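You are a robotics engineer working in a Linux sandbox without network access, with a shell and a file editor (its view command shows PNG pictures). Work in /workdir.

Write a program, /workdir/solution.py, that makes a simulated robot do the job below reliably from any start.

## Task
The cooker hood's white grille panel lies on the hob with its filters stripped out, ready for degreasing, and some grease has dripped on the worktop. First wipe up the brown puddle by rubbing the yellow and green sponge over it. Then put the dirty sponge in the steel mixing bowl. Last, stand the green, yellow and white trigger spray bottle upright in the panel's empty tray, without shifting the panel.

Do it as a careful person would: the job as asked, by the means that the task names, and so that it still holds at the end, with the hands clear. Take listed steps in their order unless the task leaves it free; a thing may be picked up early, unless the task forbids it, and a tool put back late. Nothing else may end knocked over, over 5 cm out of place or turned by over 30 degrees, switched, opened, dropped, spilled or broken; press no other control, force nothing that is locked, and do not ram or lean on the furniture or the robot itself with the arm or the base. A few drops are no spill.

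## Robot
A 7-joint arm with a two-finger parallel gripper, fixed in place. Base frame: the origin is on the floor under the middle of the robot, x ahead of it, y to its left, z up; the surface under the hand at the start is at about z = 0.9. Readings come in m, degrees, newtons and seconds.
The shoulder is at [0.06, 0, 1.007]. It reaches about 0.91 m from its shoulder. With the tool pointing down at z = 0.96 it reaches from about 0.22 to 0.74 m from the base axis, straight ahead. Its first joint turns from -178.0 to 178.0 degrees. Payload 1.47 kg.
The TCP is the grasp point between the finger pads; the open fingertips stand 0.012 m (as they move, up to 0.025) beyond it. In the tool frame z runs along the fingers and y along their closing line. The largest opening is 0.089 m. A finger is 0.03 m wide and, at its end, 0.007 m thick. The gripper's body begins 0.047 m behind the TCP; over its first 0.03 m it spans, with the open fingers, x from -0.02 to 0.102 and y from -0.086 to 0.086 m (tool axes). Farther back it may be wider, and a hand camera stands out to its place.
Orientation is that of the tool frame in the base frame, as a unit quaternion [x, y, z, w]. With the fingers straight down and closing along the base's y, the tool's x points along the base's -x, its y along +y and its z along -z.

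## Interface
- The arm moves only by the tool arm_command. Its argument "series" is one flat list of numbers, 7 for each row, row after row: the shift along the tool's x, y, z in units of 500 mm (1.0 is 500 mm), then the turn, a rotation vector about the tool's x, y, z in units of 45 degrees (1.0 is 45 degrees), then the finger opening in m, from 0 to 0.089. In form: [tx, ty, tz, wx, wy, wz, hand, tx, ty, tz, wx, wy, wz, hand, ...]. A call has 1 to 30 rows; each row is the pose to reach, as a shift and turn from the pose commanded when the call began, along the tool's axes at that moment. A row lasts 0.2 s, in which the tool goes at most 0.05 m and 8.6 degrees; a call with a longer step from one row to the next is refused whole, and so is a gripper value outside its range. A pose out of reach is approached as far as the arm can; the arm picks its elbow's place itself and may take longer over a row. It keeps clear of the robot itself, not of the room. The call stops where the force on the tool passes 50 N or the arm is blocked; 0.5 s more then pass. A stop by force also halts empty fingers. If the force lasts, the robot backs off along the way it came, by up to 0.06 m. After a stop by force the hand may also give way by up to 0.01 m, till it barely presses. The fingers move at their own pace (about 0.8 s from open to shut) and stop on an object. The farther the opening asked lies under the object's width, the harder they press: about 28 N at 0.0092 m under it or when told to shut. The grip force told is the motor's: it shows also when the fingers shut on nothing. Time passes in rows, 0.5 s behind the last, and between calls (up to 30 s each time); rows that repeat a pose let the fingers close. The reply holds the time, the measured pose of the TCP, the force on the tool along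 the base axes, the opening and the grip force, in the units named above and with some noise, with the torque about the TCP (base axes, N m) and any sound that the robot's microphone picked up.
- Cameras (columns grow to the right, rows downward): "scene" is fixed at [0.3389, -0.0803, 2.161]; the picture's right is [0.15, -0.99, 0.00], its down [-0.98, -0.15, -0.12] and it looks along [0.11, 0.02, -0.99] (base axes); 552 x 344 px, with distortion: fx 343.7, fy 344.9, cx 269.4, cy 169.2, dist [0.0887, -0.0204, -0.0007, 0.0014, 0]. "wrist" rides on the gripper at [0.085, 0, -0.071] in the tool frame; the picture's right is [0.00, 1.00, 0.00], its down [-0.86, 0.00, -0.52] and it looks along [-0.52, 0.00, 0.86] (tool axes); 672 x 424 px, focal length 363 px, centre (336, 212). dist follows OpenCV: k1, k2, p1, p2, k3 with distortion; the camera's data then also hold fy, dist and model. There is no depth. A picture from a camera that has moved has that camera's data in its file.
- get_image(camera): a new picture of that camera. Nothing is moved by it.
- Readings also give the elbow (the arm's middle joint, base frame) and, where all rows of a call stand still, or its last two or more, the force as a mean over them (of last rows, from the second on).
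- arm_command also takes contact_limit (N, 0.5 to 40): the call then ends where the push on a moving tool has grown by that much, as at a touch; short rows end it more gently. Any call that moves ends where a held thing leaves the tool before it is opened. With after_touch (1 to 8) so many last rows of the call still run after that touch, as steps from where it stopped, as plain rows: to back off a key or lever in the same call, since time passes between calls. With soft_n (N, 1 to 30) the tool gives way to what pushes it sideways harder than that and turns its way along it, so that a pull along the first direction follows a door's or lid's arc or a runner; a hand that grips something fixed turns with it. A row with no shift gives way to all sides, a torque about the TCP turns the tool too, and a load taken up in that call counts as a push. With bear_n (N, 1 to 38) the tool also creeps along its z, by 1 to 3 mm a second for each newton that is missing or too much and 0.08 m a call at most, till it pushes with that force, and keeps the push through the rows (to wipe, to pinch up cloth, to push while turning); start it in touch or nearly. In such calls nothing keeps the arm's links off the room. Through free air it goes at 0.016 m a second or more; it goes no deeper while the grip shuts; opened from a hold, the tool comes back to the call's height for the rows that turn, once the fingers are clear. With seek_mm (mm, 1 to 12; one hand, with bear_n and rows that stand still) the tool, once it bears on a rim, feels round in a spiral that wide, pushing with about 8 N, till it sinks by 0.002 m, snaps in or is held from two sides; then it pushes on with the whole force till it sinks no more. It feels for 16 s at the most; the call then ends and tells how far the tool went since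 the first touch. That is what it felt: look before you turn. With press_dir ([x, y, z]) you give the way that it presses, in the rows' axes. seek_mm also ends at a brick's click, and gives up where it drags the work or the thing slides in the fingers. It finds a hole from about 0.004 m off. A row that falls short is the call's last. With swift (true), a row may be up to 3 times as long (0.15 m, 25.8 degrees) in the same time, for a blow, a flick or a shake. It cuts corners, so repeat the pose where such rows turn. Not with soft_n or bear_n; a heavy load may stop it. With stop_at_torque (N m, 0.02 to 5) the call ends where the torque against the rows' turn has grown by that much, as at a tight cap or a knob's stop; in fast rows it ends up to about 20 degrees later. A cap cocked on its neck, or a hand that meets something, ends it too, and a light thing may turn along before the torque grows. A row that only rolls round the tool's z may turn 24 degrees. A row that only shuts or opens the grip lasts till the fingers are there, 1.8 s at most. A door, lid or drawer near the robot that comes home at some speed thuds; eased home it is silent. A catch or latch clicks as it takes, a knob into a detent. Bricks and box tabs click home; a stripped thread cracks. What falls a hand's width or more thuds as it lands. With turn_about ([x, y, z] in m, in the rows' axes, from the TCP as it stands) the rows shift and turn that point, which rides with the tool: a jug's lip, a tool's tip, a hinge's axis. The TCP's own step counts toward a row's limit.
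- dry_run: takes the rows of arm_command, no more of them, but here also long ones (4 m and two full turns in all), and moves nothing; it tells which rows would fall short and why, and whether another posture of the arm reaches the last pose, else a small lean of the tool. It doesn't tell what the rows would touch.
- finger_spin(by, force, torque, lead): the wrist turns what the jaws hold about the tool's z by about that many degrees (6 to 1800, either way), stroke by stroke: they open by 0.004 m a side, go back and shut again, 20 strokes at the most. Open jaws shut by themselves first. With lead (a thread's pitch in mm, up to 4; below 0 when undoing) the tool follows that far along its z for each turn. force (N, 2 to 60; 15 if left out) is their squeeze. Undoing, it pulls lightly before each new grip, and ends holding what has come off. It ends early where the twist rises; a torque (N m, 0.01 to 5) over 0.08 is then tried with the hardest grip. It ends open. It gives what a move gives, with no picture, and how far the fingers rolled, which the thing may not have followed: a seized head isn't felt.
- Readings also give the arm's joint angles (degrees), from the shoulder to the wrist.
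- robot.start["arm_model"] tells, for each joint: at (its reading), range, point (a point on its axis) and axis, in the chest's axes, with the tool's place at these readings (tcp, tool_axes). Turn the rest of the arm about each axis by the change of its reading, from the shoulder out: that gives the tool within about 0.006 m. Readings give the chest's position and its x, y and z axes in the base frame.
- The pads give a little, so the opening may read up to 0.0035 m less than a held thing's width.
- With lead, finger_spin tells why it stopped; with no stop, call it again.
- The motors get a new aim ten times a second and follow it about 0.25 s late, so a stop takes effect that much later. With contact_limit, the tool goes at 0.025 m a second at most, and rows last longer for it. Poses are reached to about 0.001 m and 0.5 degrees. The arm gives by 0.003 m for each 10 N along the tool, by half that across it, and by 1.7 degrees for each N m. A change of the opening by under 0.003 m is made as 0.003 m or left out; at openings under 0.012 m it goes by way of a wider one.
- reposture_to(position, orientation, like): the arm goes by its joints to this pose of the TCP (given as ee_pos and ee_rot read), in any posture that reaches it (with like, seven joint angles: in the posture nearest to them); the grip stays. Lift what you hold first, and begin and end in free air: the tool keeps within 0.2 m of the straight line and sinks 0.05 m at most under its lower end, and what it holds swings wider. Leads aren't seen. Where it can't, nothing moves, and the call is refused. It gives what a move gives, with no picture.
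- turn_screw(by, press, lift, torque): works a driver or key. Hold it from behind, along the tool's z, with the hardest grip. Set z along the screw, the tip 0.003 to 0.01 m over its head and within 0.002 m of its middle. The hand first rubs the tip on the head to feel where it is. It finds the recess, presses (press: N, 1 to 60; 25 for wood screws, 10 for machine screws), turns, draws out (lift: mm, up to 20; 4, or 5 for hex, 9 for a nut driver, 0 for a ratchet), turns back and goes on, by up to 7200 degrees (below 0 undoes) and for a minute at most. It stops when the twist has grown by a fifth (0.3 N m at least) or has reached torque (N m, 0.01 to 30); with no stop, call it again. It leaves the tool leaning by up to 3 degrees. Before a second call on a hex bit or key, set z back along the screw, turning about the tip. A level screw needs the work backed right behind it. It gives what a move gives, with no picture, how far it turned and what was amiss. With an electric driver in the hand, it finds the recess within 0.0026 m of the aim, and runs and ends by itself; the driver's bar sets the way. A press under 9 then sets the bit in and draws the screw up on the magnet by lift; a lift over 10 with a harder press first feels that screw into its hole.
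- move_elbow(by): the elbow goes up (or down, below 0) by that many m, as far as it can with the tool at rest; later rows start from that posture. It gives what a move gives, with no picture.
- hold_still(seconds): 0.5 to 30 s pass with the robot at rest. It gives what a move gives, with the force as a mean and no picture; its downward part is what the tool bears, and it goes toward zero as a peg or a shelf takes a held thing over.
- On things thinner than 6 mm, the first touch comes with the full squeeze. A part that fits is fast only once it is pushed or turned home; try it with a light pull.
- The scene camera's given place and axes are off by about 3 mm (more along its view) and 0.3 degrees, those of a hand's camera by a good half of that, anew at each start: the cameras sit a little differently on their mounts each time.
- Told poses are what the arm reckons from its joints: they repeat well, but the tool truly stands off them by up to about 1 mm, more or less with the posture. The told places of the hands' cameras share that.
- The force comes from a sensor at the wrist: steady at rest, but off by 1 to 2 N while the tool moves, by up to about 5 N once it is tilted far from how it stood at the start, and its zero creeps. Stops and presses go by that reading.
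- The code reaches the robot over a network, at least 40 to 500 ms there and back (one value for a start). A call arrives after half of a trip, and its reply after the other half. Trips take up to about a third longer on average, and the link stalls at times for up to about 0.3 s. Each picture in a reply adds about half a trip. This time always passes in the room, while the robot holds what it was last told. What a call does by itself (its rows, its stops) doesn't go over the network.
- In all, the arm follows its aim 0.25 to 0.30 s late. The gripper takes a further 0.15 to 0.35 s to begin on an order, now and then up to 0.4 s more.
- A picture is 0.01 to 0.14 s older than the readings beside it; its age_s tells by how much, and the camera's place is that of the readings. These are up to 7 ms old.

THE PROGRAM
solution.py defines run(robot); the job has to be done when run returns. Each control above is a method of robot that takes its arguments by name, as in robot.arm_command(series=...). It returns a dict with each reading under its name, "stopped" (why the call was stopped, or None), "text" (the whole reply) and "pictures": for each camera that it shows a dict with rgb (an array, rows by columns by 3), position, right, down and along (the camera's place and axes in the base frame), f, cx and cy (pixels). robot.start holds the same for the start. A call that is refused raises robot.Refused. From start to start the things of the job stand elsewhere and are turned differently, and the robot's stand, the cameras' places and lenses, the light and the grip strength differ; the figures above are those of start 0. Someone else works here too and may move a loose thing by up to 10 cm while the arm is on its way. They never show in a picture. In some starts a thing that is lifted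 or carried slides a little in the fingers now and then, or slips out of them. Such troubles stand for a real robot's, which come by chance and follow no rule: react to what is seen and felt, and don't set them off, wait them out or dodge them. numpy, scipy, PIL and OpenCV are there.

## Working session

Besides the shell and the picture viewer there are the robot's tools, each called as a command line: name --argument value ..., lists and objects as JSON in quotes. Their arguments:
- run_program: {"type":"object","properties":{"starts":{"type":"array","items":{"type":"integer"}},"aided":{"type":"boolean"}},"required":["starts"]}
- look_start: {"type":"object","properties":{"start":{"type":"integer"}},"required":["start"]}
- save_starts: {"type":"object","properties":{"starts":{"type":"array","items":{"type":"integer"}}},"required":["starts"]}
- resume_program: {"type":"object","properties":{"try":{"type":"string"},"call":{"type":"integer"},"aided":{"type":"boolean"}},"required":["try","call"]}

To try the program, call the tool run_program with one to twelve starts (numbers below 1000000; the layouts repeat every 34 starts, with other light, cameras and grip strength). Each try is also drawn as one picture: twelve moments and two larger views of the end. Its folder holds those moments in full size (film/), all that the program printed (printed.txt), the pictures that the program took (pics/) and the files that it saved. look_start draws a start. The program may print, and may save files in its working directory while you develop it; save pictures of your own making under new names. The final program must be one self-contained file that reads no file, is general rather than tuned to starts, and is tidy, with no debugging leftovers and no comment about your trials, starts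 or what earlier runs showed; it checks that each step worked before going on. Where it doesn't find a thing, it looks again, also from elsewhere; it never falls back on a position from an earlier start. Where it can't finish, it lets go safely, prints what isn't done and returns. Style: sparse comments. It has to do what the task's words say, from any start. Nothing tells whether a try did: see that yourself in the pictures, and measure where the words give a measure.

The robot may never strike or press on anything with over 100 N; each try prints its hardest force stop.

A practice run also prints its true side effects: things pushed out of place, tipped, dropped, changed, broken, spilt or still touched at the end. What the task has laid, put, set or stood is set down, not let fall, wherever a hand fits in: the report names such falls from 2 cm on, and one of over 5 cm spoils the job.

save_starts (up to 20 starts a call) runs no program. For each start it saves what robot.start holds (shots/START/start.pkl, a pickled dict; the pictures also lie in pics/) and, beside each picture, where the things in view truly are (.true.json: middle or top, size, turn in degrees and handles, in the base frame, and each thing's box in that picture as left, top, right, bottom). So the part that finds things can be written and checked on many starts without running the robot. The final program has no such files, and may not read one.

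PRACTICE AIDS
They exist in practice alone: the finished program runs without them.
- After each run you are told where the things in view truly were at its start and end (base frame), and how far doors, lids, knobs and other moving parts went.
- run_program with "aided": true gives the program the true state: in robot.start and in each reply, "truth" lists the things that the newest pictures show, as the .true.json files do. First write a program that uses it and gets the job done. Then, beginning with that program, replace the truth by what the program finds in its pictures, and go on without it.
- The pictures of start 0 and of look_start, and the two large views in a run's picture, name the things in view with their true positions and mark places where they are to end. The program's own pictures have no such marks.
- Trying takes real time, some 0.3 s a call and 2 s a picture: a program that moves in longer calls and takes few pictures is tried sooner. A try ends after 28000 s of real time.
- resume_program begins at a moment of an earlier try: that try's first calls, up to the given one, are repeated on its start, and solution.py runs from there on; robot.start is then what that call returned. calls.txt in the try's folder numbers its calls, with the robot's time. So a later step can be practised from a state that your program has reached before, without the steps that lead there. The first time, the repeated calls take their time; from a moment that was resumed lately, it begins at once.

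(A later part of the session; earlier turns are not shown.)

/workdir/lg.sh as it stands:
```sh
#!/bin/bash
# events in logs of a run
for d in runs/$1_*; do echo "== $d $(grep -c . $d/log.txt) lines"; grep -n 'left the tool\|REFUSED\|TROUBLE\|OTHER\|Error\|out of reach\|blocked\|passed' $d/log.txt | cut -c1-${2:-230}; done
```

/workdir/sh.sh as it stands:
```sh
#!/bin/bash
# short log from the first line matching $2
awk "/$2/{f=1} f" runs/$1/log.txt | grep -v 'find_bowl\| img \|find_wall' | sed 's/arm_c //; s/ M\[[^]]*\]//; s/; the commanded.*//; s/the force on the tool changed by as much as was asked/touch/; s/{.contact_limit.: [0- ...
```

run_program --starts '[10,8,22,29,33]'

```text
start 10: the program ran to its end; ended at 43 s after 21 calls; force stops 0; side effects: sponge was laid on the spill, not wiped over it; picture: runs/018_start10/film.png
truly, at the start (base frame, m): sponge middle [0.499, 0.362, 0.916]; steel mixing bowl middle [0.419, -0.202, 0.962], turned 92.0 degrees; degreaser spray bottle middle [0.673, -0.545, 1.019], turned 61.0 degrees; grille panel tray top [0.81, -0.05, 0.947], turned -90.0 degrees; oven temperature dial middle [0.297, -0.248, 0.806], turned to 0.0 degrees (shut 0.0, open 260.0)
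truly, at the end (base frame, m): sponge middle [0.499, 0.362, 0.916]; steel mixing bowl middle [0.419, -0.202, 0.962], turned 92.0 degrees; degreaser spray bottle middle [0.811, -0.054, 1.067], turned 84.0 degrees; grille panel tray top [0.81, -0.05, 0.947], turned -90.0 degrees; spray trigger middle [0.808, -0.078, 1.153], turned to -0.0 degrees (shut 0.0, open 20.0); small burner cap middle [0.735, -0.128, 0.924], turned -90.0 degrees; hood grille panel middle [0.832, -0.05, 0.998], turned -90.0 degrees; large burner cap middle [0.735, 0.085, 0.924], turned -90.0 degrees; right pan support middle [0.848, -0.133, 0.925], turned -90.0 degrees; left pan support middle [0.85, 0.084, 0.925], turned -90.0 degrees; medium burner cap middle [0.96, -0.128, 0.924], turned -90.0 degrees; medium burner cap middle [0.96, 0.085, 0.924], turned -90.0 degrees; back right knob middle [0.899, -0.312, 0.92], turned to 0.0 degrees (shut 0.0, open 170.0); left slide bolt middle [1.039, -0.294, 1.038], slid to 0.0 (shut 0.0, open 0.012); right slide bolt middle [1.039, 0.194, 1.038], slid to 0.0 (shut 0.0, open 0.012)
truly, parts that move: oven temperature dial turns from 0 (shut) to 260 (open) degrees: 0 at the start, 0 to 0 on the way, 0 at the end; front left knob turns from 0 (shut) to 170 (open) degrees: 0 at the start, 0 to 0 on the way, 0 at the end; kitchen door turns from 0 (shut) to 90 (open) degrees: 90 at the start, 90 to 90 on the way, 90 at the end; front right knob turns from 0 (shut) to 170 (open) degrees: 0 at the start, 0 to 0 on the way, 0 at the end; back left knob turns from 0 (shut) to 170 (open) degrees: 0 at the start, 0 to 0 on the way, 0 at the end; spray trigger turns from 0 (shut) to 20 (open) degrees: -0 at the start, -0 to -0 on the way, -0 at the end; back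 right knob turns from 0 (shut) to 170 (open) degrees: 0 at the start, 0 to 0 on the way, 0 at the end; left slide bolt slides from 0 (shut) to 12 (open) mm: 0 at the start, 0 to 0 on the way, 0 at the end

start 8: the program ran to its end; ended at 41 s after 23 calls; force stops 0; side effects: sponge was laid on the spill, not wiped over it; picture: runs/018_start8/film.png
truly, at the start (base frame, m): sponge middle [0.332, 0.402, 0.916]; steel mixing bowl middle [0.389, -0.321, 0.962], turned 0.0 degrees; degreaser spray bottle middle [0.602, -0.423, 1.019], turned 139.0 degrees; grille panel tray top [0.76, 0.0, 0.947], turned -90.0 degrees
truly, at the end (base frame, m): sponge middle [0.332, 0.402, 0.916]; steel mixing bowl middle [0.389, -0.321, 0.962], turned 0.0 degrees; degreaser spray bottle middle [0.756, 0.011, 1.067], turned -163.0 degrees; spray trigger middle [0.78, 0.018, 1.153], turned to -0.0 degrees (shut 0.0, open 20.0); large burner cap middle [0.685, 0.135, 0.924], turned -90.0 degrees; small burner cap middle [0.685, -0.078, 0.924], turned -90.0 degrees; hood grille panel middle [0.782, 0.0, 0.998], turned -90.0 degrees; left pan support middle [0.8, 0.135, 0.925], turned -90.0 degrees; right pan support middle [0.799, -0.083, 0.925], turned -90.0 degrees; medium burner cap middle [0.91, 0.135, 0.924], turned -90.0 degrees; medium burner cap middle [0.91, -0.078, 0.924], turned -90.0 degrees; back left knob middle [0.771, -0.262, 0.92], turned to 0.0 degrees (shut 0.0, open 170.0); right slide bolt middle [0.989, 0.244, 1.038], slid to 0.0 (shut 0.0, open 0.012); back right knob middle [0.849, -0.262, 0.92], turned to 0.0 degrees (shut 0.0, open 170.0)
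truly, parts that move: front right knob turns from 0 (shut) to 170 (open) degrees: 0 at the start, 0 to 0 on the way, 0 at the end; back left knob turns from 0 (shut) to 170 (open) degrees: 0 at the start, 0 to 0 on the way, 0 at the end; oven temperature dial turns from 0 (shut) to 260 (open) degrees: 0 at the start, 0 to 0 on the way, 0 at the end; spray trigger turns from 0 (shut) to 20 (open) degrees: -0 at the start, -0 to -0 on the way, -0 at the end; kitchen door turns from 0 (shut) to 90 (open) degrees: 90 at the start, 90 to 90 on the way, 90 at the end; back right knob turns from 0 (shut) to 170 (open) degrees: 0 at the start, 0 to 0 on the way, 0 at the end; left slide bolt slides from 0 (shut) to 12 (open) mm: 0 at the start, 0 to 0 on the way, 0 at the end; right slide bolt slides from 0 (shut) to 12 (open) mm: 0 at the start, 0 to 0 on the way, 0 at the end

start 22: the program ran to its end; ended at 39 s after 22 calls; force stops 0; side effects: sponge was laid on the spill, not wiped over it; picture: runs/018_start22/film.png
truly, at the start (base frame, m): sponge middle [0.442, 0.257, 0.916]; steel mixing bowl middle [0.382, -0.327, 0.962], turned -86.0 degrees; degreaser spray bottle middle [0.596, -0.333, 1.019], turned -19.0 degrees; grille panel tray top [0.76, 0.05, 0.947], turned -90.0 degrees; fan speed slider middle [0.621, 0.05, 1.627], slid to 0.0 (shut 0.0, open 0.045); hood light switch middle [0.621, 0.076, 1.627], slid to 0.02 (shut 0.0, open 0.02)
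truly, at the end (base frame, m): steel mixing bowl middle [0.382, -0.327, 0.962], turned -86.0 degrees; degreaser spray bottle middle [0.753, 0.043, 1.067], turned 47.0 degrees; grille panel tray top [0.76, 0.05, 0.947], turned -90.0 degrees; spray trigger middle [0.737, 0.025, 1.153], turned to -0.0 degrees (shut 0.0, open 20.0); large burner cap middle [0.685, 0.185, 0.924], turned -90.0 degrees; hood grille panel middle [0.782, 0.05, 0.998], turned -90.0 degrees; small burner cap middle [0.685, -0.028, 0.924], turned -90.0 degrees; left pan support middle [0.8, 0.184, 0.925], turned -90.0 degrees; right pan support middle [0.798, -0.033, 0.925], turned -90.0 degrees; medium burner cap middle [0.91, 0.185, 0.924], turned -90.0 degrees; medium burner cap middle [0.91, -0.028, 0.924], turned -90.0 degrees; front right knob middle [0.693, -0.212, 0.92], turned to 0.0 degrees (shut 0.0, open 170.0); back left knob middle [0.771, -0.212, 0.92], turned to 0.0 degrees (shut 0.0, open 170.0); right slide bolt middle [0.989, 0.294, 1.038], slid to 0.0 (shut 0.0, open 0.012); back right knob middle [0.849, -0.212, 0.92], turned to 0.0 degrees (shut 0.0, open 170.0)
truly, parts that move: fan speed slider slides from 0 (shut) to 45 (open) mm: 0 at the start, 0 to 0 on the way, 0 at the end; hood light switch slides from 0 (shut) to 20 (open) mm: 20 at the start, 20 to 20 on the way, 20 at the end; spray trigger turns from 0 (shut) to 20 (open) degrees: -0 at the start, -0 to -0 on the way, -0 at the end; front right knob turns from 0 (shut) to 170 (open) degrees: 0 at the start, 0 to 0 on the way, 0 at the end; back left knob turns from 0 (shut) to 170 (open) degrees: 0 at the start, 0 to 0 on the way, 0 at the end; back right knob turns from 0 (shut) to 170 (open) degrees: 0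 at the start, 0 to 0 on the way, 0 at the end; kitchen door turns from 0 (shut) to 90 (open) degrees: 90 at the start, 90 to 90 on the way, 90 at the end; right slide bolt slides from 0 (shut) to 12 (open) mm: 0 at the start, 0 to 0 on the way, 0 at the end

start 29: the program ran to its end; ended at 49 s after 22 calls; force stops 0; side effects: sponge was laid on the spill, not wiped over it; picture: runs/018_start29/film.png
truly, at the start (base frame, m): sponge middle [0.704, 0.038, 0.916]; steel mixing bowl middle [0.247, -0.395, 0.962], turned -45.0 degrees; degreaser spray bottle middle [0.29, -0.823, 1.019], turned -61.0 degrees; grille panel tray top [0.679, -0.467, 0.947], turned -135.0 degrees
truly, at the end (base frame, m): sponge middle [0.704, 0.038, 0.916]; steel mixing bowl middle [0.247, -0.395, 0.962], turned -45.0 degrees; degreaser spray bottle middle [0.675, -0.461, 1.067], turned -30.0 degrees; grille panel tray top [0.679, -0.467, 0.947], turned -135.0 degrees; spray trigger middle [0.654, -0.449, 1.153], turned to -0.0 degrees (shut 0.0, open 20.0); hood grille panel middle [0.694, -0.482, 0.998], turned -135.0 degrees; right pan support middle [0.647, -0.553, 0.925], turned -135.0 degrees; large burner cap middle [0.721, -0.318, 0.924], turned -135.0 degrees; left pan support middle [0.802, -0.4, 0.925], turned -135.0 degrees; medium burner cap middle [0.73, -0.628, 0.924], turned -135.0 degrees; medium burner cap middle [0.88, -0.477, 0.924], turned -135.0 degrees; back right knob middle [0.557, -0.715, 0.92], turned to 0.0 degrees (shut 0.0, open 170.0); left slide bolt middle [0.668, -0.801, 1.038], slid to 0.0 (shut 0.0, open 0.012); right slide bolt middle [1.013, -0.456, 1.038], slid to 0.0 (shut 0.0, open 0.012)
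truly, parts that move: spray trigger turns from 0 (shut) to 20 (open) degrees: -0 at the start, -0 to -0 on the way, -0 at the end; kitchen door turns from 0 (shut) to 90 (open) degrees: 90 at the start, 90 to 90 on the way, 90 at the end; front right knob turns from 0 (shut) to 170 (open) degrees: 0 at the start, 0 to 0 on the way, 0 at the end; back left knob turns from 0 (shut) to 170 (open) degrees: 0 at the start, 0 to 0 on the way, 0 at the end; back right knob turns from 0 (shut) to 170 (open) degrees: 0 at the start, 0 to 0 on the way, 0 at the end; left slide bolt slides from 0 (shut) to 12 (open) mm: 0 at the start, 0 to 0 on the way, 0 at the end; right slide bolt slides from 0 (shut) to 12 (open) mm: 0 at the start, 0 to 0 on the way, 0 at the end

start 33: the program ran to its end; ended at 45 s after 26 calls; force stops 0; side effects: sponge was laid on the spill, not wiped over it; picture: runs/018_start33/film.png
truly, at the start (base frame, m): sponge middle [0.506, 0.277, 0.916]; steel mixing bowl middle [0.433, -0.419, 0.962], turned 163.0 degrees; degreaser spray bottle middle [0.771, -0.407, 1.019], turned 77.0 degrees; grille panel tray top [0.81, -0.05, 0.947], turned -90.0 degrees
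truly, at the end (base frame, m): sponge middle [0.506, 0.277, 0.916]; steel mixing bowl middle [0.433, -0.419, 0.962], turned 163.0 degrees; degreaser spray bottle middle [0.822, -0.055, 1.067], turned 117.0 degrees; grille panel tray top [0.81, -0.05, 0.947], turned -90.0 degrees; spray trigger middle [0.833, -0.076, 1.153], turned to -0.0 degrees (shut 0.0, open 20.0); large burner cap middle [0.735, 0.085, 0.924], turned -90.0 degrees; small burner cap middle [0.735, -0.128, 0.924], turned -90.0 degrees; hood grille panel middle [0.832, -0.05, 0.998], turned -90.0 degrees; left pan support middle [0.85, 0.084, 0.925], turned -90.0 degrees; right pan support middle [0.848, -0.133, 0.925], turned -90.0 degrees; medium burner cap middle [0.96, 0.085, 0.924], turned -90.0 degrees; medium burner cap middle [0.96, -0.128, 0.924], turned -90.0 degrees; front right knob middle [0.743, -0.312, 0.92], turned to 0.0 degrees (shut 0.0, open 170.0); back left knob middle [0.821, -0.312, 0.92], turned to 0.0 degrees (shut 0.0, open 170.0); right slide bolt middle [1.039, 0.194, 1.038], slid to 0.0 (shut 0.0, open 0.012); back right knob middle [0.899, -0.312, 0.92], turned to 0.0 degrees (shut 0.0, open 170.0)
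truly, parts that move: front left knob turns from 0 (shut) to 170 (open) degrees: 0 at the start, 0 to 0 on the way, 0 at the end; front right knob turns from 0 (shut) to 170 (open) degrees: 0 at the start, 0 to 0 on the way, 0 at the end; kitchen door turns from 0 (shut) to 90 (open) degrees: 90 at the start, 90 to 90 on the way, 90 at the end; spray trigger turns from 0 (shut) to 20 (open) degrees: -0 at the start, -0 to -0 on the way, -0 at the end; back left knob turns from 0 (shut) to 170 (open) degrees: 0 at the start, 0 to 0 on the way, 0 at the end; back right knob turns from 0 (shut) to 170 (open) degrees: 0 at the start, 0 to 0 on the way, 0 at the end; left slide bolt slides from 0 (shut) to 12 (open) mm: 0 at the start, 0 to 0 on the way, 0 at the end; right slide bolt slides from 0 (shut) to 12 (open) mm: 0 at the start, 0 to 0 on the way, 0 at the end
```

```bash
cd /workdir && ./lg.sh 018; for s in 10 22 33; do echo == $s; ./sh.sh 018_start$s 'close_in' 130 | cut -c1-150; done
```

```text
== runs/018_start10 37 lines
== runs/018_start22 38 lines
== runs/018_start29 38 lines
== runs/018_start33 43 lines
== runs/018_start8 39 lines
== 10
5 t10.1 c0.1 close_in n6 p[0.611,-0.524,1.015] F[-0.1,0.3,0.6] w0.089 g0.0 q[-22,40,-41,77,79,51,100] 
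 find_bottle -> Bottle(foot=[ 0.675, -0.537, 0.9 ], axis=[0., 0., 1.], fit=(0.9043991375353206))
7 t14.7 c0.1 close_in n3 CL p[0.665,-0.535,0.971] F[-0.2,0.0,0.4] w0.089 g0.0 q[-26,52,-37,64,82,48,103] 
8 t17.0 c0.0 grip n1 p[0.665,-0.535,0.97] F[-0.2,-0.2,0.4] w0.0573 g28.1 q[-26,52,-37,64,82,48,103] 
 slide 0.000 0.07 40
10 t18.9 c0.0 move_upright n3 p[0.665,-0.535,0.994] F[-0.4,0.2,-4.3] w0.0573 g27.7 q[-26,51,-38,62,80,50,106] 
11 t21.3 c0.0 move_upright n8 p[0.696,-0.42,0.995] F[-0.3,-0.1,-4.1] w0.0573 g28.1 q[-11,40,-39,80,80,44,100] 
 slide 0.000 0.07 40
13 t23.6 c0.0 move_upright n5 p[0.696,-0.42,1.052] F[-0.2,0.1,-4.5] w0.0573 g27.9 q[-10,38,-41,77,74,47,107] 
14 t30.3 c0.0 move_upright n9 CL p[0.737,-0.277,1.052] F[-0.2,-0.2,-4.3] w0.0573 g28.2 q[6,30,-41,88,71,39,109] 
 slide 0.000 0.07 40
16 t34.5 c0.0 move_upright n15 p[0.798,-0.048,1.052] F[-0.3,-0.1,-4.4] w0.0573 g27.7 q[25,30,-38,88,65,30,120] 
17 t37.1 c0.0 set_bottle_down n6 CL p[0.799,-0.049,1.018] F[-0.6,0.1,-2.4] w0.0573 g27.9 q[23,31,-34,90,70,27,113] stopped in row 
18 t38.7 c0.0 grip n1 p[0.799,-0.049,1.018] F[-0.1,0.0,-0.2] w0.089 g0.0 q[23,31,-34,90,70,27,113] 
19 t41.3 c0.0 release n9 p[0.681,-0.072,1.077] F[-0.1,0.0,-0.3] w0.089 g0.2 q[32,3,-40,116,51,21,120] 
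 find_bottle -> Bottle(foot=[ 0.811, -0.045, 0.947], axis=[0., 0., 1.], fit=(0.8559546093464433))
== 22
5 t6.7 c0.1 close_in n6 p[0.606,-0.271,1.066] F[0.0,0.3,-0.3] w0.0887 g0.0 q[26,22,-45,94,-38,63,-88] 
 find_bottle -> Bottle(foot=[ 0.603, -0.334, 0.9 ], axis=[0., 0., 1.], fit=(0.8919935023808495))
7 t11.1 c0.1 close_in n3 CL p[0.604,-0.324,1.02] F[0.1,0.2,-0.2] w0.0887 g0.0 q[19,26,-44,96,-37,53,-88] 
8 t13.4 c0.0 grip n1 p[0.603,-0.324,1.02] F[-1.8,-0.4,2.3] w0.0571 g27.7 q[19,26,-44,96,-37,54,-88] 
 slide 0.000 0.12 40
10 t15.2 c0.0 move_upright n3 p[0.604,-0.323,1.045] F[-0.1,-0.1,-4.8] w0.0571 g27.7 q[19,25,-44,94,-37,56,-90] 
11 t16.4 c0.0 move_upright n2 p[0.607,-0.315,1.045] F[0.4,0.6,-4.7] w0.0571 g28.1 q[22,24,-46,95,-37,55,-90] 
 slide 0.000 0.12 40
13 t18.7 c0.0 move_upright n5 p[0.608,-0.315,1.102] F[0.1,0.2,-4.8] w0.0571 g27.6 q[21,22,-46,88,-35,61,-96] 
14 t25.4 c0.0 move_upright n9 CL p[0.659,-0.177,1.101] F[-0.4,0.6,-4.6] w0.0571 g27.5 q[31,12,-39,98,-45,53,-98] 
 slide 0.000 0.12 40
16 t27.1 c0.0 move_upright n2 p[0.659,-0.177,1.102] F[0.0,0.2,-4.8] w0.0571 g28.3 q[31,13,-39,98,-44,53,-98] 
17 t30.9 c0.0 move_upright n15 p[0.747,0.053,1.102] F[0.0,0.5,-4.8] w0.0571 g27.8 q[34,16,-28,96,-37,32,-120] 
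18 t33.1 c0.0 set_bottle_down n5 CL p[0.747,0.053,1.077] F[0.0,0.3,-2.8] w0.0571 g27.8 q[34,18,-29,98,-40,30,-116] stopped in row 
19 t34.9 c0.0 grip n1 p[0.747,0.052,1.077] F[-0.3,0.1,-0.1] w0.0887 g0.0 q[34,18,-29,98,-40,30,-116] 
20 t37.5 c0.0 release n9 p[0.64,0.106,1.128] F[-0.3,0.3,-0.2] w0.0887 g0.0 q[44,-3,-24,110,-52,46,-105] 
 find_bottle -> Bottle(foot=[0.759, 0.048, 0.947], axis=[0., 0., 1.], fit=(0.9746251524033881))
== 33
7 t13.8 c0.1 close_in n6 p[0.735,-0.336,1.044] F[0.5,0.2,0.2] w0.0889 g0.1 q[-36,33,22,78,-64,44,-105] 
 find_bottle -> Bottle(foot=[ 0.77 , -0.395, 0.9 ], axis=[0., 0., 1.], fit=(0.9235481548136003))
9 t17.8 c0.1 close_in n3 CL p[0.764,-0.386,1.0] F[0.5,0.6,0.1] w0.0889 g0.1 q[-36,46,19,65,-65,42,-108] 
10 t19.5 c0.0 grip n1 p[0.764,-0.386,1.001] F[1.4,1.2,1.0] w0.0578 g23.7 q[-35,46,19,65,-64,42,-108] 
 slide 0.003 0.1 40
12 t21.0 c0.0 move_upright n3 p[0.763,-0.387,1.029] F[-1.7,-0.7,1.8] w0.0578 g24.2 q[-35,45,20,62,-62,45,-111] 
13 t22.1 c0.0 move_upright n2 p[0.765,-0.386,1.029] F[-1.2,-1.4,2.9] w0.0578 g23.9 q[-35,45,20,62,-62,45,-112] 
 slide 0.030 0.1 40
15 t24.4 c0.0 move_upright n6 p[0.766,-0.385,1.109] F[0.4,0.5,-4.0] w0.0578 g24.0 q[-33,46,23,49,-56,54,-123] 
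16 t29.8 c0.0 move_upright n7 CL p[0.777,-0.268,1.112] F[0.4,0.3,-4.7] w0.0578 g23.0 q[-36,33,29,71,-57,44,-122] 
 slide 0.036 0.1 40
18 t31.2 c0.0 move_upright n2 p[0.777,-0.268,1.119] F[0.6,0.3,-4.3] w0.0578 g23.2 q[-36,33,29,70,-57,45,-122] 
19 t34.7 c0.0 move_upright n14 p[0.805,-0.043,1.118] F[0.8,0.0,-5.1] w0.0578 g23.1 q[-31,29,40,81,-56,37,-130] 
20 t36.9 c0.0 set_bottle_down n9 CL p[0.804,-0.043,1.089] F[0.6,0.2,-3.0] w0.0578 g23.5 q[-30,29,38,84,-59,33,-126] stopped in row
21 t38.2 c0.0 grip n1 p[0.804,-0.043,1.089] F[1.0,0.4,-0.8] w0.0623 g0.1 q[-30,29,38,84,-59,33,-126] 
22 t40.6 c0.0 set_bottle_down n5 CL p[0.803,-0.043,1.046] F[0.7,0.3,-0.7] w0.0623 g0.0 q[-29,30,34,88,-64,28,-120] 
23 t42.1 c0.0 grip n1 p[0.803,-0.043,1.046] F[0.7,0.1,-0.8] w0.0889 g0.0 q[-29,30,34,88,-64,28,-120] 
24 t44.6 c0.0 release n9 p[0.689,-0.004,1.107] F[0.7,0.2,-1.0] w0.0889 g0.1 q[-39,2,40,112,-43,24,-127] 
 find_bottle -> Bottle(foot=[ 0.815, -0.046, 0.947], axis=[0., 0., 1.], fit=(0.8879581711718308))
```

View /workdir/runs/018_start22/film.png

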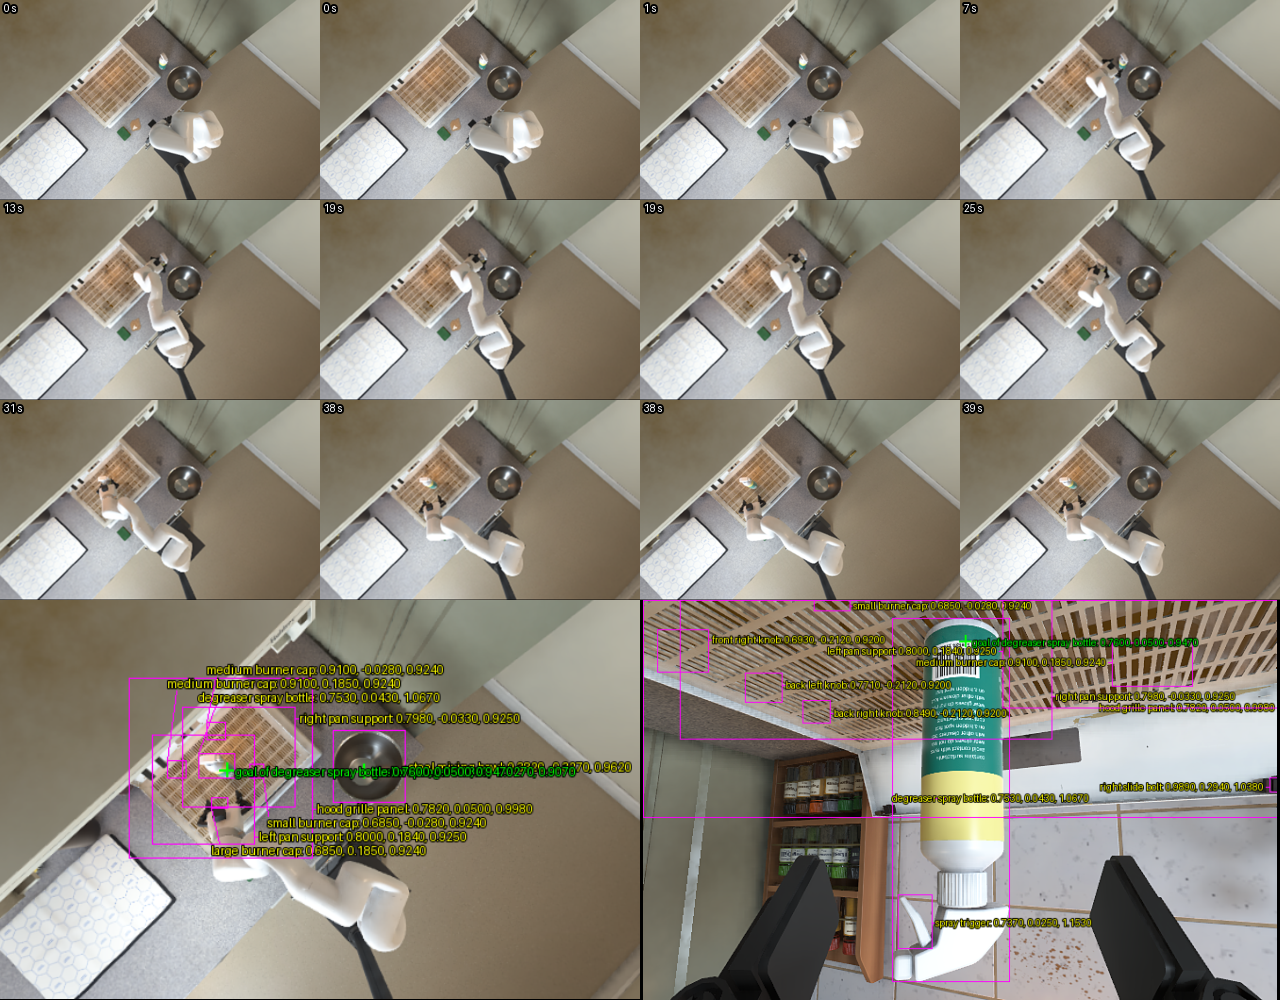

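```bash
cd /workdir && cat build.sh && wc -l src/*.py && cat src/a_head.py src/b_see.py
```

```text
#!/bin/bash
cd /workdir; cat src/a_head.py src/b_see.py src/c_model.py src/d_move.py src/e_job.py > core.py
cp core.py solution.py; if [ "$1" != final ]; then cat src/z_debug.py >> solution.py; fi
if [ -n "$2" ]; then cat $2 >> solution.py; fi
python3 -c "import solution"
   52 src/a_head.py
  422 src/b_see.py
  193 src/c_model.py
  126 src/d_move.py
  590 src/e_job.py
   42 src/z_debug.py
 1425 total
"""Wipe up the puddle, put the sponge in the bowl, stand the spray bottle in the tray."""
from contextlib import suppress
from dataclasses import dataclass, replace
from itertools import product

import cv2
import numpy as np
from scipy.optimize import minimize
from scipy.spatial.transform import Rotation

UP = np.array([0.0, 0.0, 1.0])
TOP = 0.9                                   # height of the worktop
TRAY = TOP + 0.047                          # height of the tray's floor
TRAY_RIM = TOP + 0.058
GRILLE, ROW_PITCH = (0.16, 0.246), 0.041    # half depth and half width of the slotted area
SPONGE = np.array([0.09, 0.06, 0.031])
BOWL_R, BOWL_RIM, BOWL_FLOOR = 0.13, TOP + 0.125, TOP + 0.007
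OPEN = 0.089
CAMERA = np.array([0.085, 0, -0.071])       # in the tool frame
BOTTLE_R = 0.0287
STAND_OFF = 0.011                           # from the TCP to the axis of the held bottle
GREEN_BAND, YELLOW_BAND = (0.007, 0.109), (0.109, 0.153)    # above the bottle's foot


class Trouble(Exception):
    """A step cannot be carried out."""


def unit(v):
    return np.asarray(v, float) / np.linalg.norm(v)


def heading(angle):
    return np.array([np.cos(angle), np.sin(angle), 0.0])


def at_height(p, z):
    return np.array([p[0], p[1], z])


def flat_distance(a, b):
    return float(np.hypot(a[0] - b[0], a[1] - b[1]))


def turn(axis, angle):
    return Rotation.from_rotvec(np.asarray(axis) * angle).as_matrix()


def angle_between(a, b):
    return float(Rotation.from_matrix(a.T @ b).magnitude())


# ---------------------------------------------------------------- seeing

def blur(image, sigma):
    return cv2.GaussianBlur(np.asarray(image, np.float32), (0, 0), sigma)


def disc(radius):
    return cv2.getStructuringElement(cv2.MORPH_ELLIPSE, (2 * radius + 1, 2 * radius + 1))


def morph(mask, operation, radius):
    return cv2.morphologyEx(mask.astype(np.uint8), operation, disc(radius)) > 0


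def blobs(mask, least):
    """The connected parts of a mask, largest first."""
    count, labels, stats, _ = cv2.connectedComponentsWithStats(mask.astype(np.uint8))
    order = sorted(range(1, count), key=lambda k: -stats[k, cv2.CC_STAT_AREA])
    return [labels == k for k in order if stats[k, cv2.CC_STAT_AREA] >= least]


def filled(mask):
    outlines, _ = cv2.findContours(mask.astype(np.uint8), cv2.RETR_EXTERNAL, cv2.CHAIN_APPROX_SIMPLE)
    return cv2.fillPoly(np.zeros(mask.shape, np.uint8), outlines, 1) > 0


def plane(centre, z, half, step):
    """A square grid of points on a level plane; rows run along x, columns along y."""
    ticks = np.arange(-half, half + step / 2, step)
    x, y = np.meshgrid(centre[0] + ticks, centre[1] + ticks, indexing="ij")
    return np.dstack([x, y, np.full_like(x, z)])


class View:
    """A picture with its camera and its colour classes."""

    def __init__(self, picture, cast=(0, 0, 0)):
        self.eye = np.array(picture["position"], float)
        self.axes = np.array([picture[k] for k in ("right", "down", "along")], float)
        fy = picture.get("fy") or picture["f"]
        self.matrix = np.array([[picture["f"], 0, picture["cx"] - 0.5],
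                                [0, fy, picture["cy"] - 0.5], [0, 0, 1]])
        dist = picture.get("dist")
        self.dist = np.zeros(5) if dist is None else np.array(dist, float)
        rgb = np.asarray(picture["rgb"], np.float32)[..., :3]
        self.light = np.log(rgb.mean(2) + 8)
        self.soft = soft = np.log(blur(rgb, 0.7) + 4) - np.asarray(cast, np.float32)
        red, blue = soft[..., 0] - soft[..., 1], soft[..., 2] - soft[..., 1]
        self.warm, self.lilac = red - blue, red + blue
        lit = soft[..., 1] > np.log(38)
        self.greenish = (red < -np.maximum(0.2, 7 / np.exp(soft[..., 1]))) & (blue > 0.38 * red - 0.12) & (blue < 0.12)
        self.teal = self.greenish & (soft[..., 1] > np.log(30)) & (red < -0.3) & (blue > 0.38 * red)
        self.scourer = (soft[..., 1] > np.log(19)) & (red < -0.22) & (blue <= 0.38 * red) & (blue > 1.5 * red)
        pale = np.interp(rgb[..., 1], (30, 45, 90, 130, 235, 253), (-9, -0.45, -0.38, -0.2, -0.2, -0.09))
        self.yellow = (red > -0.2) & (red < np.clip(-0.36 * blue, 0.1, 0.22)) & (blue < pale)
        self.foam = lit & (red > -0.2) & (blue < -0.5) & (red < -0.36 * blue)

    def project(self, points):
        local = (np.asarray(points, float) - self.eye) @ self.axes.T
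        depth = np.maximum(local[..., 2], 1e-3)
        x, y = local[..., 0] / depth, local[..., 1] / depth
        k1, k2, p1, p2, k3 = self.dist
        r = np.minimum(x * x + y * y, 2.5)
        gain = 1 + r * (k1 + r * (k2 + r * k3))
        u = x * gain + 2 * p1 * x * y + p2 * (r + 2 * x * x)
        v = y * gain + 2 * p2 * x * y + p1 * (r + 2 * y * y)
        pixels = np.stack([u, v], -1) * np.diag(self.matrix)[:2] + self.matrix[:2, 2]
        return np.where(local[..., 2:] > 1e-3, np.clip(pixels, -5e3, 5e3), -5e3)

    def rays(self, pixels):
        flat = cv2.undistortPoints(np.asarray(pixels, float).reshape(-1, 1, 2), self.matrix, self.dist)[:, 0]
        return np.column_stack([flat, np.ones(len(flat))]) @ self.axes

    def on_plane(self, pixels, z):
        rays = self.rays(pixels)
        return self.eye + rays * ((z - self.eye[2]) / np.minimum(rays[:, 2:], -1e-3))

    def sample(self, image, points):
        """The values of an image at a two-dimensional array of points in the room."""
        pixels = self.project(points).astype(np.float32)
        return cv2.remap(np.asarray(image, np.float32), pixels, None, cv2.INTER_LINEAR)

    def shows(self, points):
        pixels = self.project(points)
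        return ((pixels > 1) & (pixels < np.array(self.light.shape[::-1]) - 2)).all(-1)


def colour_cast(picture, panel=None):
    """The camera's tint, judged by the grey worktop in front of the hob."""
    view = View(picture)
    grid = plane(panel.world([-0.35, 0.1, 0]), TOP, 0.12, 0.003) if panel else plane((0.5, 0), TOP, 0.3, 0.004)
    colours = view.sample(view.soft, grid)[view.shows(grid)]
    if len(colours) < 1000:
        colours = view.soft.reshape(-1, 3)
    tints = (colours - colours[:, 1:2])[colours[:, 1] > np.log(90)]
    cast = np.zeros(3)
    for reach in (0.25, 0.12, 0.08):
        near = np.linalg.norm(tints - cast, axis=1) < reach
        if near.sum() > 100:
            cast = np.median(tints[near], 0)
    return cast - (0.01, 0, 0.01)


@dataclass
class Panel:
    centre: np.ndarray
    yaw: float              # of the direction from its front to its back

    @property
    def axes(self):
        return turn(UP, self.yaw)

    def local(self, points):
        return (np.asarray(points) - at_height(self.centre, 0)) @ self.axes

    def world(self, points):
        return np.asarray(points) @ self.axes.T + at_height(self.centre, 0)


def match_grille(view, guess):
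    """Slides the pattern of the front rows of slots over the picture."""
    step = 0.002
    along, across = np.meshgrid(np.arange(-0.178, 0.005, step), np.arange(-0.264, 0.265, step),
                                indexing="ij")
    slots = ((along > -GRILLE[0]) & ((along + GRILLE[0]) % ROW_PITCH < 0.8 * ROW_PITCH)
             & (np.abs(across) < GRILLE[1]))
    along, across = np.meshgrid(np.arange(-0.32, 0.12, step), np.arange(-0.4, 0.4, step), indexing="ij")
    grid = guess.world(np.dstack([along, across, np.full_like(along, TRAY)]))
    dark = view.sample(view.warm - view.light, grid)
    dark = cv2.GaussianBlur(dark, (0, 0), sigmaX=3, sigmaY=0.8)
    dark = np.clip(dark - blur(dark, 15), -0.25, 0.25) * view.shows(grid)
    pattern = blur(slots, 1)
    score = cv2.matchTemplate(dark.astype(np.float32), pattern - blur(pattern, 15), cv2.TM_CCOEFF_NORMED)
    peak = np.unravel_index(score.argmax(), score.shape)
    return score[peak], Panel(grid[peak] + guess.axes @ (0.178, 0.264, 0), guess.yaw)


def find_panel(view):
    """The grille is a warm-coloured area with rows of slots."""
    step = 0.004
    grid = plane((0.7, 0), TRAY, 0.9, step)
    seen = morph(view.shows(grid), cv2.MORPH_ERODE, 2)
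    light = view.sample(view.light, grid)
    warm = blur(view.sample(view.warm, grid), 2)
    stripes = blur(np.abs(light - blur(light, 2.5)), 2.5)
    for least in (0.24, 0.14, 0.34):
        mask = morph(seen & (warm > least) & (stripes > 0.04), cv2.MORPH_CLOSE, 2)
        for blob in blobs(morph(mask, cv2.MORPH_OPEN, 8), 0.025 / step ** 2)[:2]:
            inner = morph(blob, cv2.MORPH_ERODE, 4)
            points, values = grid[inner], (light - blur(light, 6))[inner]
            middle = points.mean(0)

            def row_contrast(yaw):
                bins = ((points - middle) @ heading(yaw) / step + 400).astype(int)
                return (np.bincount(bins, values) ** 2).sum()

            outward = np.arctan2(middle[1], middle[0])
            yaw = max(outward + np.radians(np.arange(-45, 45, 0.25)), key=row_contrast)
            score, panel = match_grille(view, Panel(middle, yaw))
            if score < 0.66:
                continue
            row = np.array([[(x, y, TRAY) for y in np.linspace(-0.24, 0.24, 97)]
                            for x in -GRILLE[0] - np.array([0.015, 0.02, 0.025, 0.03])])
            while (blur(view.sample(view.warm, panel.world(row)), 2) > 0.22).mean() > 0.15:
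                panel.centre = panel.centre - ROW_PITCH * heading(yaw)
            if view.shows(panel.world([(-0.1, -0.27, TRAY), (-0.1, 0.27, TRAY), (-0.2, 0, TRAY)])).all():
                return panel
    return None


def find_wall(view, panel):
    """How far to the panel's side the worktop ends at the greenish door."""
    side = np.arange(-0.4, -0.9, -0.002)
    along, across = np.meshgrid(np.arange(-0.4, 0.26, 0.004), side, indexing="ij")
    grid = panel.world(np.dstack([along, across, np.full_like(along, TOP)]))
    lilac, light = view.sample(view.lilac, grid), view.sample(view.light, grid)
    seen = view.shows(grid)
    best, wall = 0.06, None
    for k in range(20, len(side) - 20):
        rows = seen[:, k - 20] & seen[:, k + 19]
        if rows.sum() < 30:
            continue
        change = np.median(lilac[rows, k - 20:k].mean(1) - lilac[rows, k:k + 20].mean(1))
        if change > best:
            gap = np.median(light[rows, k - 8:k + 9], 0).argmin() + k - 8
            best, wall = change, side[gap]
    return wall


def find_bowl(view, panel):
    """The rim is a circle of known size round a dark inside."""
    step = 0.004
    grid = plane((0.5, 0), BOWL_RIM - 0.002, 0.8, step)
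    seen = morph(view.shows(grid), cv2.MORPH_ERODE, 2)
    light = blur(view.sample(view.light, grid), 0.7)
    slope = cv2.Sobel(light, -1, 0, 1) + 1j * cv2.Sobel(light, -1, 1, 0)
    edge = seen * slope ** 2 / (np.abs(slope) ** 2 + 0.3)
    ticks = np.arange(-36, 37) * step
    offset = ticks[:, None] + 1j * ticks[None, :] + 1e-9
    ring = np.exp(-0.5 * ((np.abs(offset) - BOWL_R + 0.006) / 0.004) ** 2)
    kernel = ring / ring.sum() * (offset / np.abs(offset)) ** 2
    score = sum(cv2.filter2D(part(edge), -1, part(kernel), borderType=cv2.BORDER_CONSTANT)
                for part in (np.real, np.imag))
    local = panel.local(grid)
    score[(local[..., 0] > -0.25) & (np.abs(local[..., 1]) < 0.3) | (local[..., 0] < -0.5)] = 0
    peak = np.unravel_index(score.argmax(), score.shape)
    if score[peak] < 0.3:
        return None
    near = np.linalg.norm(grid - grid[peak], axis=2) < 0.01
    centre = np.average(grid[near], 0, np.maximum(score[near] - 0.8 * score[peak], 0))
    return at_height(centre, TOP)


def find_puddle(view, panel, bowl, least=4e-4):
    """Points of the largest brown patch that lies on the bare worktop."""
    step = 0.003
    grid = plane(panel.world([-0.3, 0, 0]), TOP, 0.6, step)
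    warm = blur(view.sample(view.warm, grid), 1)
    brown = (warm > 0.3) & (view.sample(view.lilac, grid) > -0.3) & view.shows(grid)
    for blob in blobs(morph(brown, cv2.MORPH_OPEN, 1), least / step ** 2):
        points = grid[blob]
        middle = points.mean(0)
        x, y, _ = panel.local(middle)
        in_bowl = bowl is not None and flat_distance(
            view.on_plane(view.project(middle), BOWL_RIM)[0], bowl) < BOWL_R
        if blob.sum() * step ** 2 > 0.03 or in_bowl or (x > -0.21 and abs(y) < 0.32) or not -0.48 < x < 0.1:
            continue
        rim = morph(blob, cv2.MORPH_DILATE, 7) & ~morph(blob, cv2.MORPH_DILATE, 3)
        if np.median(warm[blob]) - np.median(warm[rim]) > 0.3 and np.median(warm[rim]) < 0.18:
            return points
    return None


def find_grease(view, puddle, room):
    """The brown points at and round the puddle's place, or None where too little of it shows."""
    step = 0.002
    grid = plane(puddle.mean(0), TOP, 0.12, step)
    place = np.zeros(grid.shape[:2], bool)
    place[tuple(np.clip(np.round((puddle - grid[0, 0])[:, :2] / step), 0, len(grid) - 1).astype(int).T)] = True
    place = morph(place, cv2.MORPH_CLOSE, 3)
    sponge = morph(morph(view.scourer | view.foam, cv2.MORPH_OPEN, 3), cv2.MORPH_DILATE, 8)
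    at_rim = view.on_plane(view.project(grid), BOWL_RIM).reshape(grid.shape)
    seen = (morph(view.shows(grid), cv2.MORPH_ERODE, 2) & (view.sample(sponge, grid) == 0)
            & (np.linalg.norm(at_rim[..., :2] - room.bowl[:2], axis=2) > BOWL_R + 0.005)
            & (room.panel.local(grid)[..., 0] < -0.22))
    if seen[place].mean() < 0.8:
        return None
    warm = blur(view.sample(view.warm, grid), 1)
    near = morph(place, cv2.MORPH_DILATE, 20) & seen
    brown = near & (warm > np.median(warm[near & ~place]) + 0.14)
    return grid[np.any(blobs(brown, 6) + [np.zeros_like(brown)], 0)]


class Silhouettes:
    """Compares the outlines of convex bodies with colour masks in a window of a view."""

    def __init__(self, view, masks, blob, margin):
        rows, cols = np.nonzero(blob)
        size = max(np.ptp(rows), np.ptp(cols)) + 1
        self.corner = np.maximum(np.array([cols.min(), rows.min()]) - int(margin * size), 0)
        window = np.s_[self.corner[1]:rows.max() + int(margin * size) + 1,
                       self.corner[0]:cols.max() + int(margin * size) + 1]
        self.view, self.scale = view, float(np.clip(round(120 / size), 1, 4))
        self.masks = [cv2.resize(m[window].astype(np.float32), None, fx=self.scale, fy=self.scale)
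                      for m in masks]

    def draw(self, *bodies):
        """Paints the bodies in their order, each with its number."""
        canvas = np.zeros(self.masks[0].shape, np.uint8)
        for number, points in bodies:
            pixels = (self.view.project(points) - self.corner + 0.5) * self.scale - 0.5
            hull = cv2.convexHull(np.round(pixels * 8).astype(np.int32))
            cv2.fillConvexPoly(canvas, hull, number, shift=3)
        return canvas

    def overlap(self, canvas, number):
        mask, drawn = self.masks[number - 1], canvas == number
        both = mask[drawn].sum()
        return both / (mask.sum() + drawn.sum() - both + 1e-6)


def best_fit(score, start, steps):
    start, steps = np.asarray(start, float), np.asarray(steps, float)
    simplex = np.vstack([np.zeros(len(start)), np.eye(len(start))])
    found = minimize(lambda x: -score(start + x * steps), simplex[0], method="Nelder-Mead",
                     options=dict(initial_simplex=simplex, xatol=0.03, fatol=1e-3, maxfev=150))
    return start + found.x * steps, -found.fun


def pixel_of(blob):
    return np.mean(np.nonzero(blob), 1)[::-1]


@dataclass
class Sponge:
    centre: np.ndarray
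    yaw: float              # of its longer level side
    size: np.ndarray        # length, width and height as it lies
    fit: float


CORNERS = np.array([[x, y, z] for x in (-0.5, 0.5) for y in (-0.5, 0.5) for z in (-0.5, 0.5)])


def find_sponge(view, floor_at):
    """Fits a box, on any of its faces, to the green and yellow patches."""
    best = None
    for blob in blobs(morph(view.scourer | view.foam, cv2.MORPH_CLOSE, 2), 40)[:8]:
        middle = view.on_plane(pixel_of(blob), TOP + 0.02)[0]
        floor = floor_at(middle)
        middle = view.on_plane(pixel_of(blob), floor + 0.02)[0]
        spread = view.on_plane(np.argwhere(blob)[:, ::-1], floor + 0.02)[:, :2]
        _, sides, angle = cv2.minAreaRect(spread.astype(np.float32))
        if np.linalg.norm(middle[:2]) > 1.0 or not 0.045 < max(sides) < 0.16:
            continue
        if (view.scourer & blob).sum() < 0.03 * blob.sum():
            continue
        shapes = Silhouettes(view, [blob], blob, 0.5)
        for order, handicap in (((0, 1, 2), 0), ((0, 2, 1), 0.06), ((1, 2, 0), 0.08)):
            size = SPONGE[list(order)]

            def overlap(x):
                box = (CORNERS * size * 0.97) @ turn(UP, x[2]).T + [x[0], x[1], floor + size[2] / 2]
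                return shapes.overlap(shapes.draw((1, box)), 1)

            starts = [(*middle[:2], np.radians(angle + k)) for k in range(0, 180, 30)]
            x, fit = best_fit(overlap, max(starts, key=overlap), (0.005, 0.005, 0.15))
            if fit - handicap > (best.fit if best else 0.6):
                best = Sponge(np.array([x[0], x[1], floor + size[2] / 2]), x[2], size, fit - handicap)
    return best


@dataclass
class Bottle:
    foot: np.ndarray
    axis: np.ndarray
    fit: float = 1.0

    @property
    def upright(self):
        return self.axis[2] > 0.95

    @property
    def middle(self):
        return self.foot + 0.1 * self.axis

    @property
    def axes(self):
        """Its z runs from foot to head; where it lies, its x points down."""
        if self.upright:
            return np.eye(3)
        across = unit(np.cross(UP, self.axis))
        return np.column_stack([np.cross(across, self.axis), across, self.axis])


RING = np.array([heading(a) for a in np.linspace(0, 2 * np.pi, 20, endpoint=False)])


def band_overlap(shapes, foot, axis):
    """How well a bottle with this foot and axis explains the green and yellow masks."""
    across = unit(np.cross(axis, (1, 0, 0) if abs(axis[2]) > 0.9 else UP))
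    ring = BOTTLE_R * RING[:, :2] @ [across, np.cross(axis, across)]
    bands = [(number, np.vstack([foot + ring + axis * h for h in heights]))
             for number, heights in ((1, GREEN_BAND), (2, YELLOW_BAND), (3, (YELLOW_BAND[1], 0.16)))]
    eye_height = (shapes.view.eye - foot) @ axis
    bands.sort(key=lambda band: -abs((band[1].mean(0) - foot) @ axis - eye_height))
    canvas = shapes.draw(*bands)
    return (shapes.overlap(canvas, 1) + shapes.overlap(canvas, 2)) / 2


def fit_lying_bottle(shapes, green, yellow, floor):
    """Fits a bottle that lies flat; from near by, also one that is propped up on something."""
    def bottle(x, y, yaw, lift=0.0, slope=0.0):
        axis = heading(yaw) * np.cos(slope) + UP * np.sin(slope)
        return Bottle(np.array([x, y, floor + BOTTLE_R + lift]) - 0.07 * axis, axis)

    def overlap(x):
        tried = bottle(*x)
        sunk = max(0, TOP + BOTTLE_R - min(tried.foot[2], tried.middle[2]))
        return band_overlap(shapes, tried.foot, tried.axis) - 10 * sunk

    green, yellow = shapes.view.on_plane([green, yellow], floor + BOTTLE_R)
    way = yellow - green
    x, fit = best_fit(overlap, [*(green + 0.25 * way)[:2], np.arctan2(way[1], way[0])], (0.006, 0.006, 0.08))
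    if np.linalg.norm(green - shapes.view.eye) < 0.6:
        free = [*x, 0, 0]
        for _ in range(3):
            free, better = best_fit(overlap, free, (0.006, 0.006, 0.05, 0.015, 0.15))
        if better > fit + 0.025:
            x, fit = free, better - 0.025
    return replace(bottle(*x), fit=fit - 0.05)


def find_bottle(view, floor_at):
    """Fits the label's green and yellow bands, standing and lying."""
    found = []
    for blob in blobs(morph(view.teal, cv2.MORPH_CLOSE, 2), 25)[:3]:
        reach = max(3, int(0.15 * np.sqrt(blob.sum())))
        blob = morph(view.greenish & morph(blob, cv2.MORPH_DILATE, 2 * reach), cv2.MORPH_CLOSE, reach)
        beside = morph(blob, cv2.MORPH_DILATE, reach)
        yellows = [y for y in blobs(morph(view.yellow, cv2.MORPH_OPEN, 1), 8) if (y & beside).any()]
        if not yellows:
            continue
        yellow = max(yellows, key=lambda y: (y & beside).sum())
        yellow = filled(yellow)
        shapes = Silhouettes(view, [filled(blob), yellow], blob | yellow, 0.4)
        for z in (TOP, TRAY):
            def overlap(x):
                return band_overlap(shapes, at_height(x, z), UP)

            starts = [view.on_plane(pixel_of(blob), z + 0.045)[0]]
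            starts += [view.eye + distance * view.rays(pixel_of(blob))[0] for distance in np.geomspace(0.1, 0.5, 12)]
            x, fit = best_fit(overlap, max(starts, key=overlap)[:2], (0.01, 0.01))
            if abs(floor_at(at_height(x, z)) - z) < 0.02:
                found.append(Bottle(at_height(x, z), UP, fit))
        if not any(bottle.fit > 0.75 for bottle in found):
            floor = floor_at(view.on_plane(pixel_of(blob), TOP + 0.05)[0])
            lying = fit_lying_bottle(shapes, pixel_of(blob), pixel_of(yellow), floor)
            found += [lying] if abs(lying.axis[2]) < 0.7 else []
    return max((bottle for bottle in found if bottle.fit > 0.45), key=lambda bottle: bottle.fit, default=None)
```

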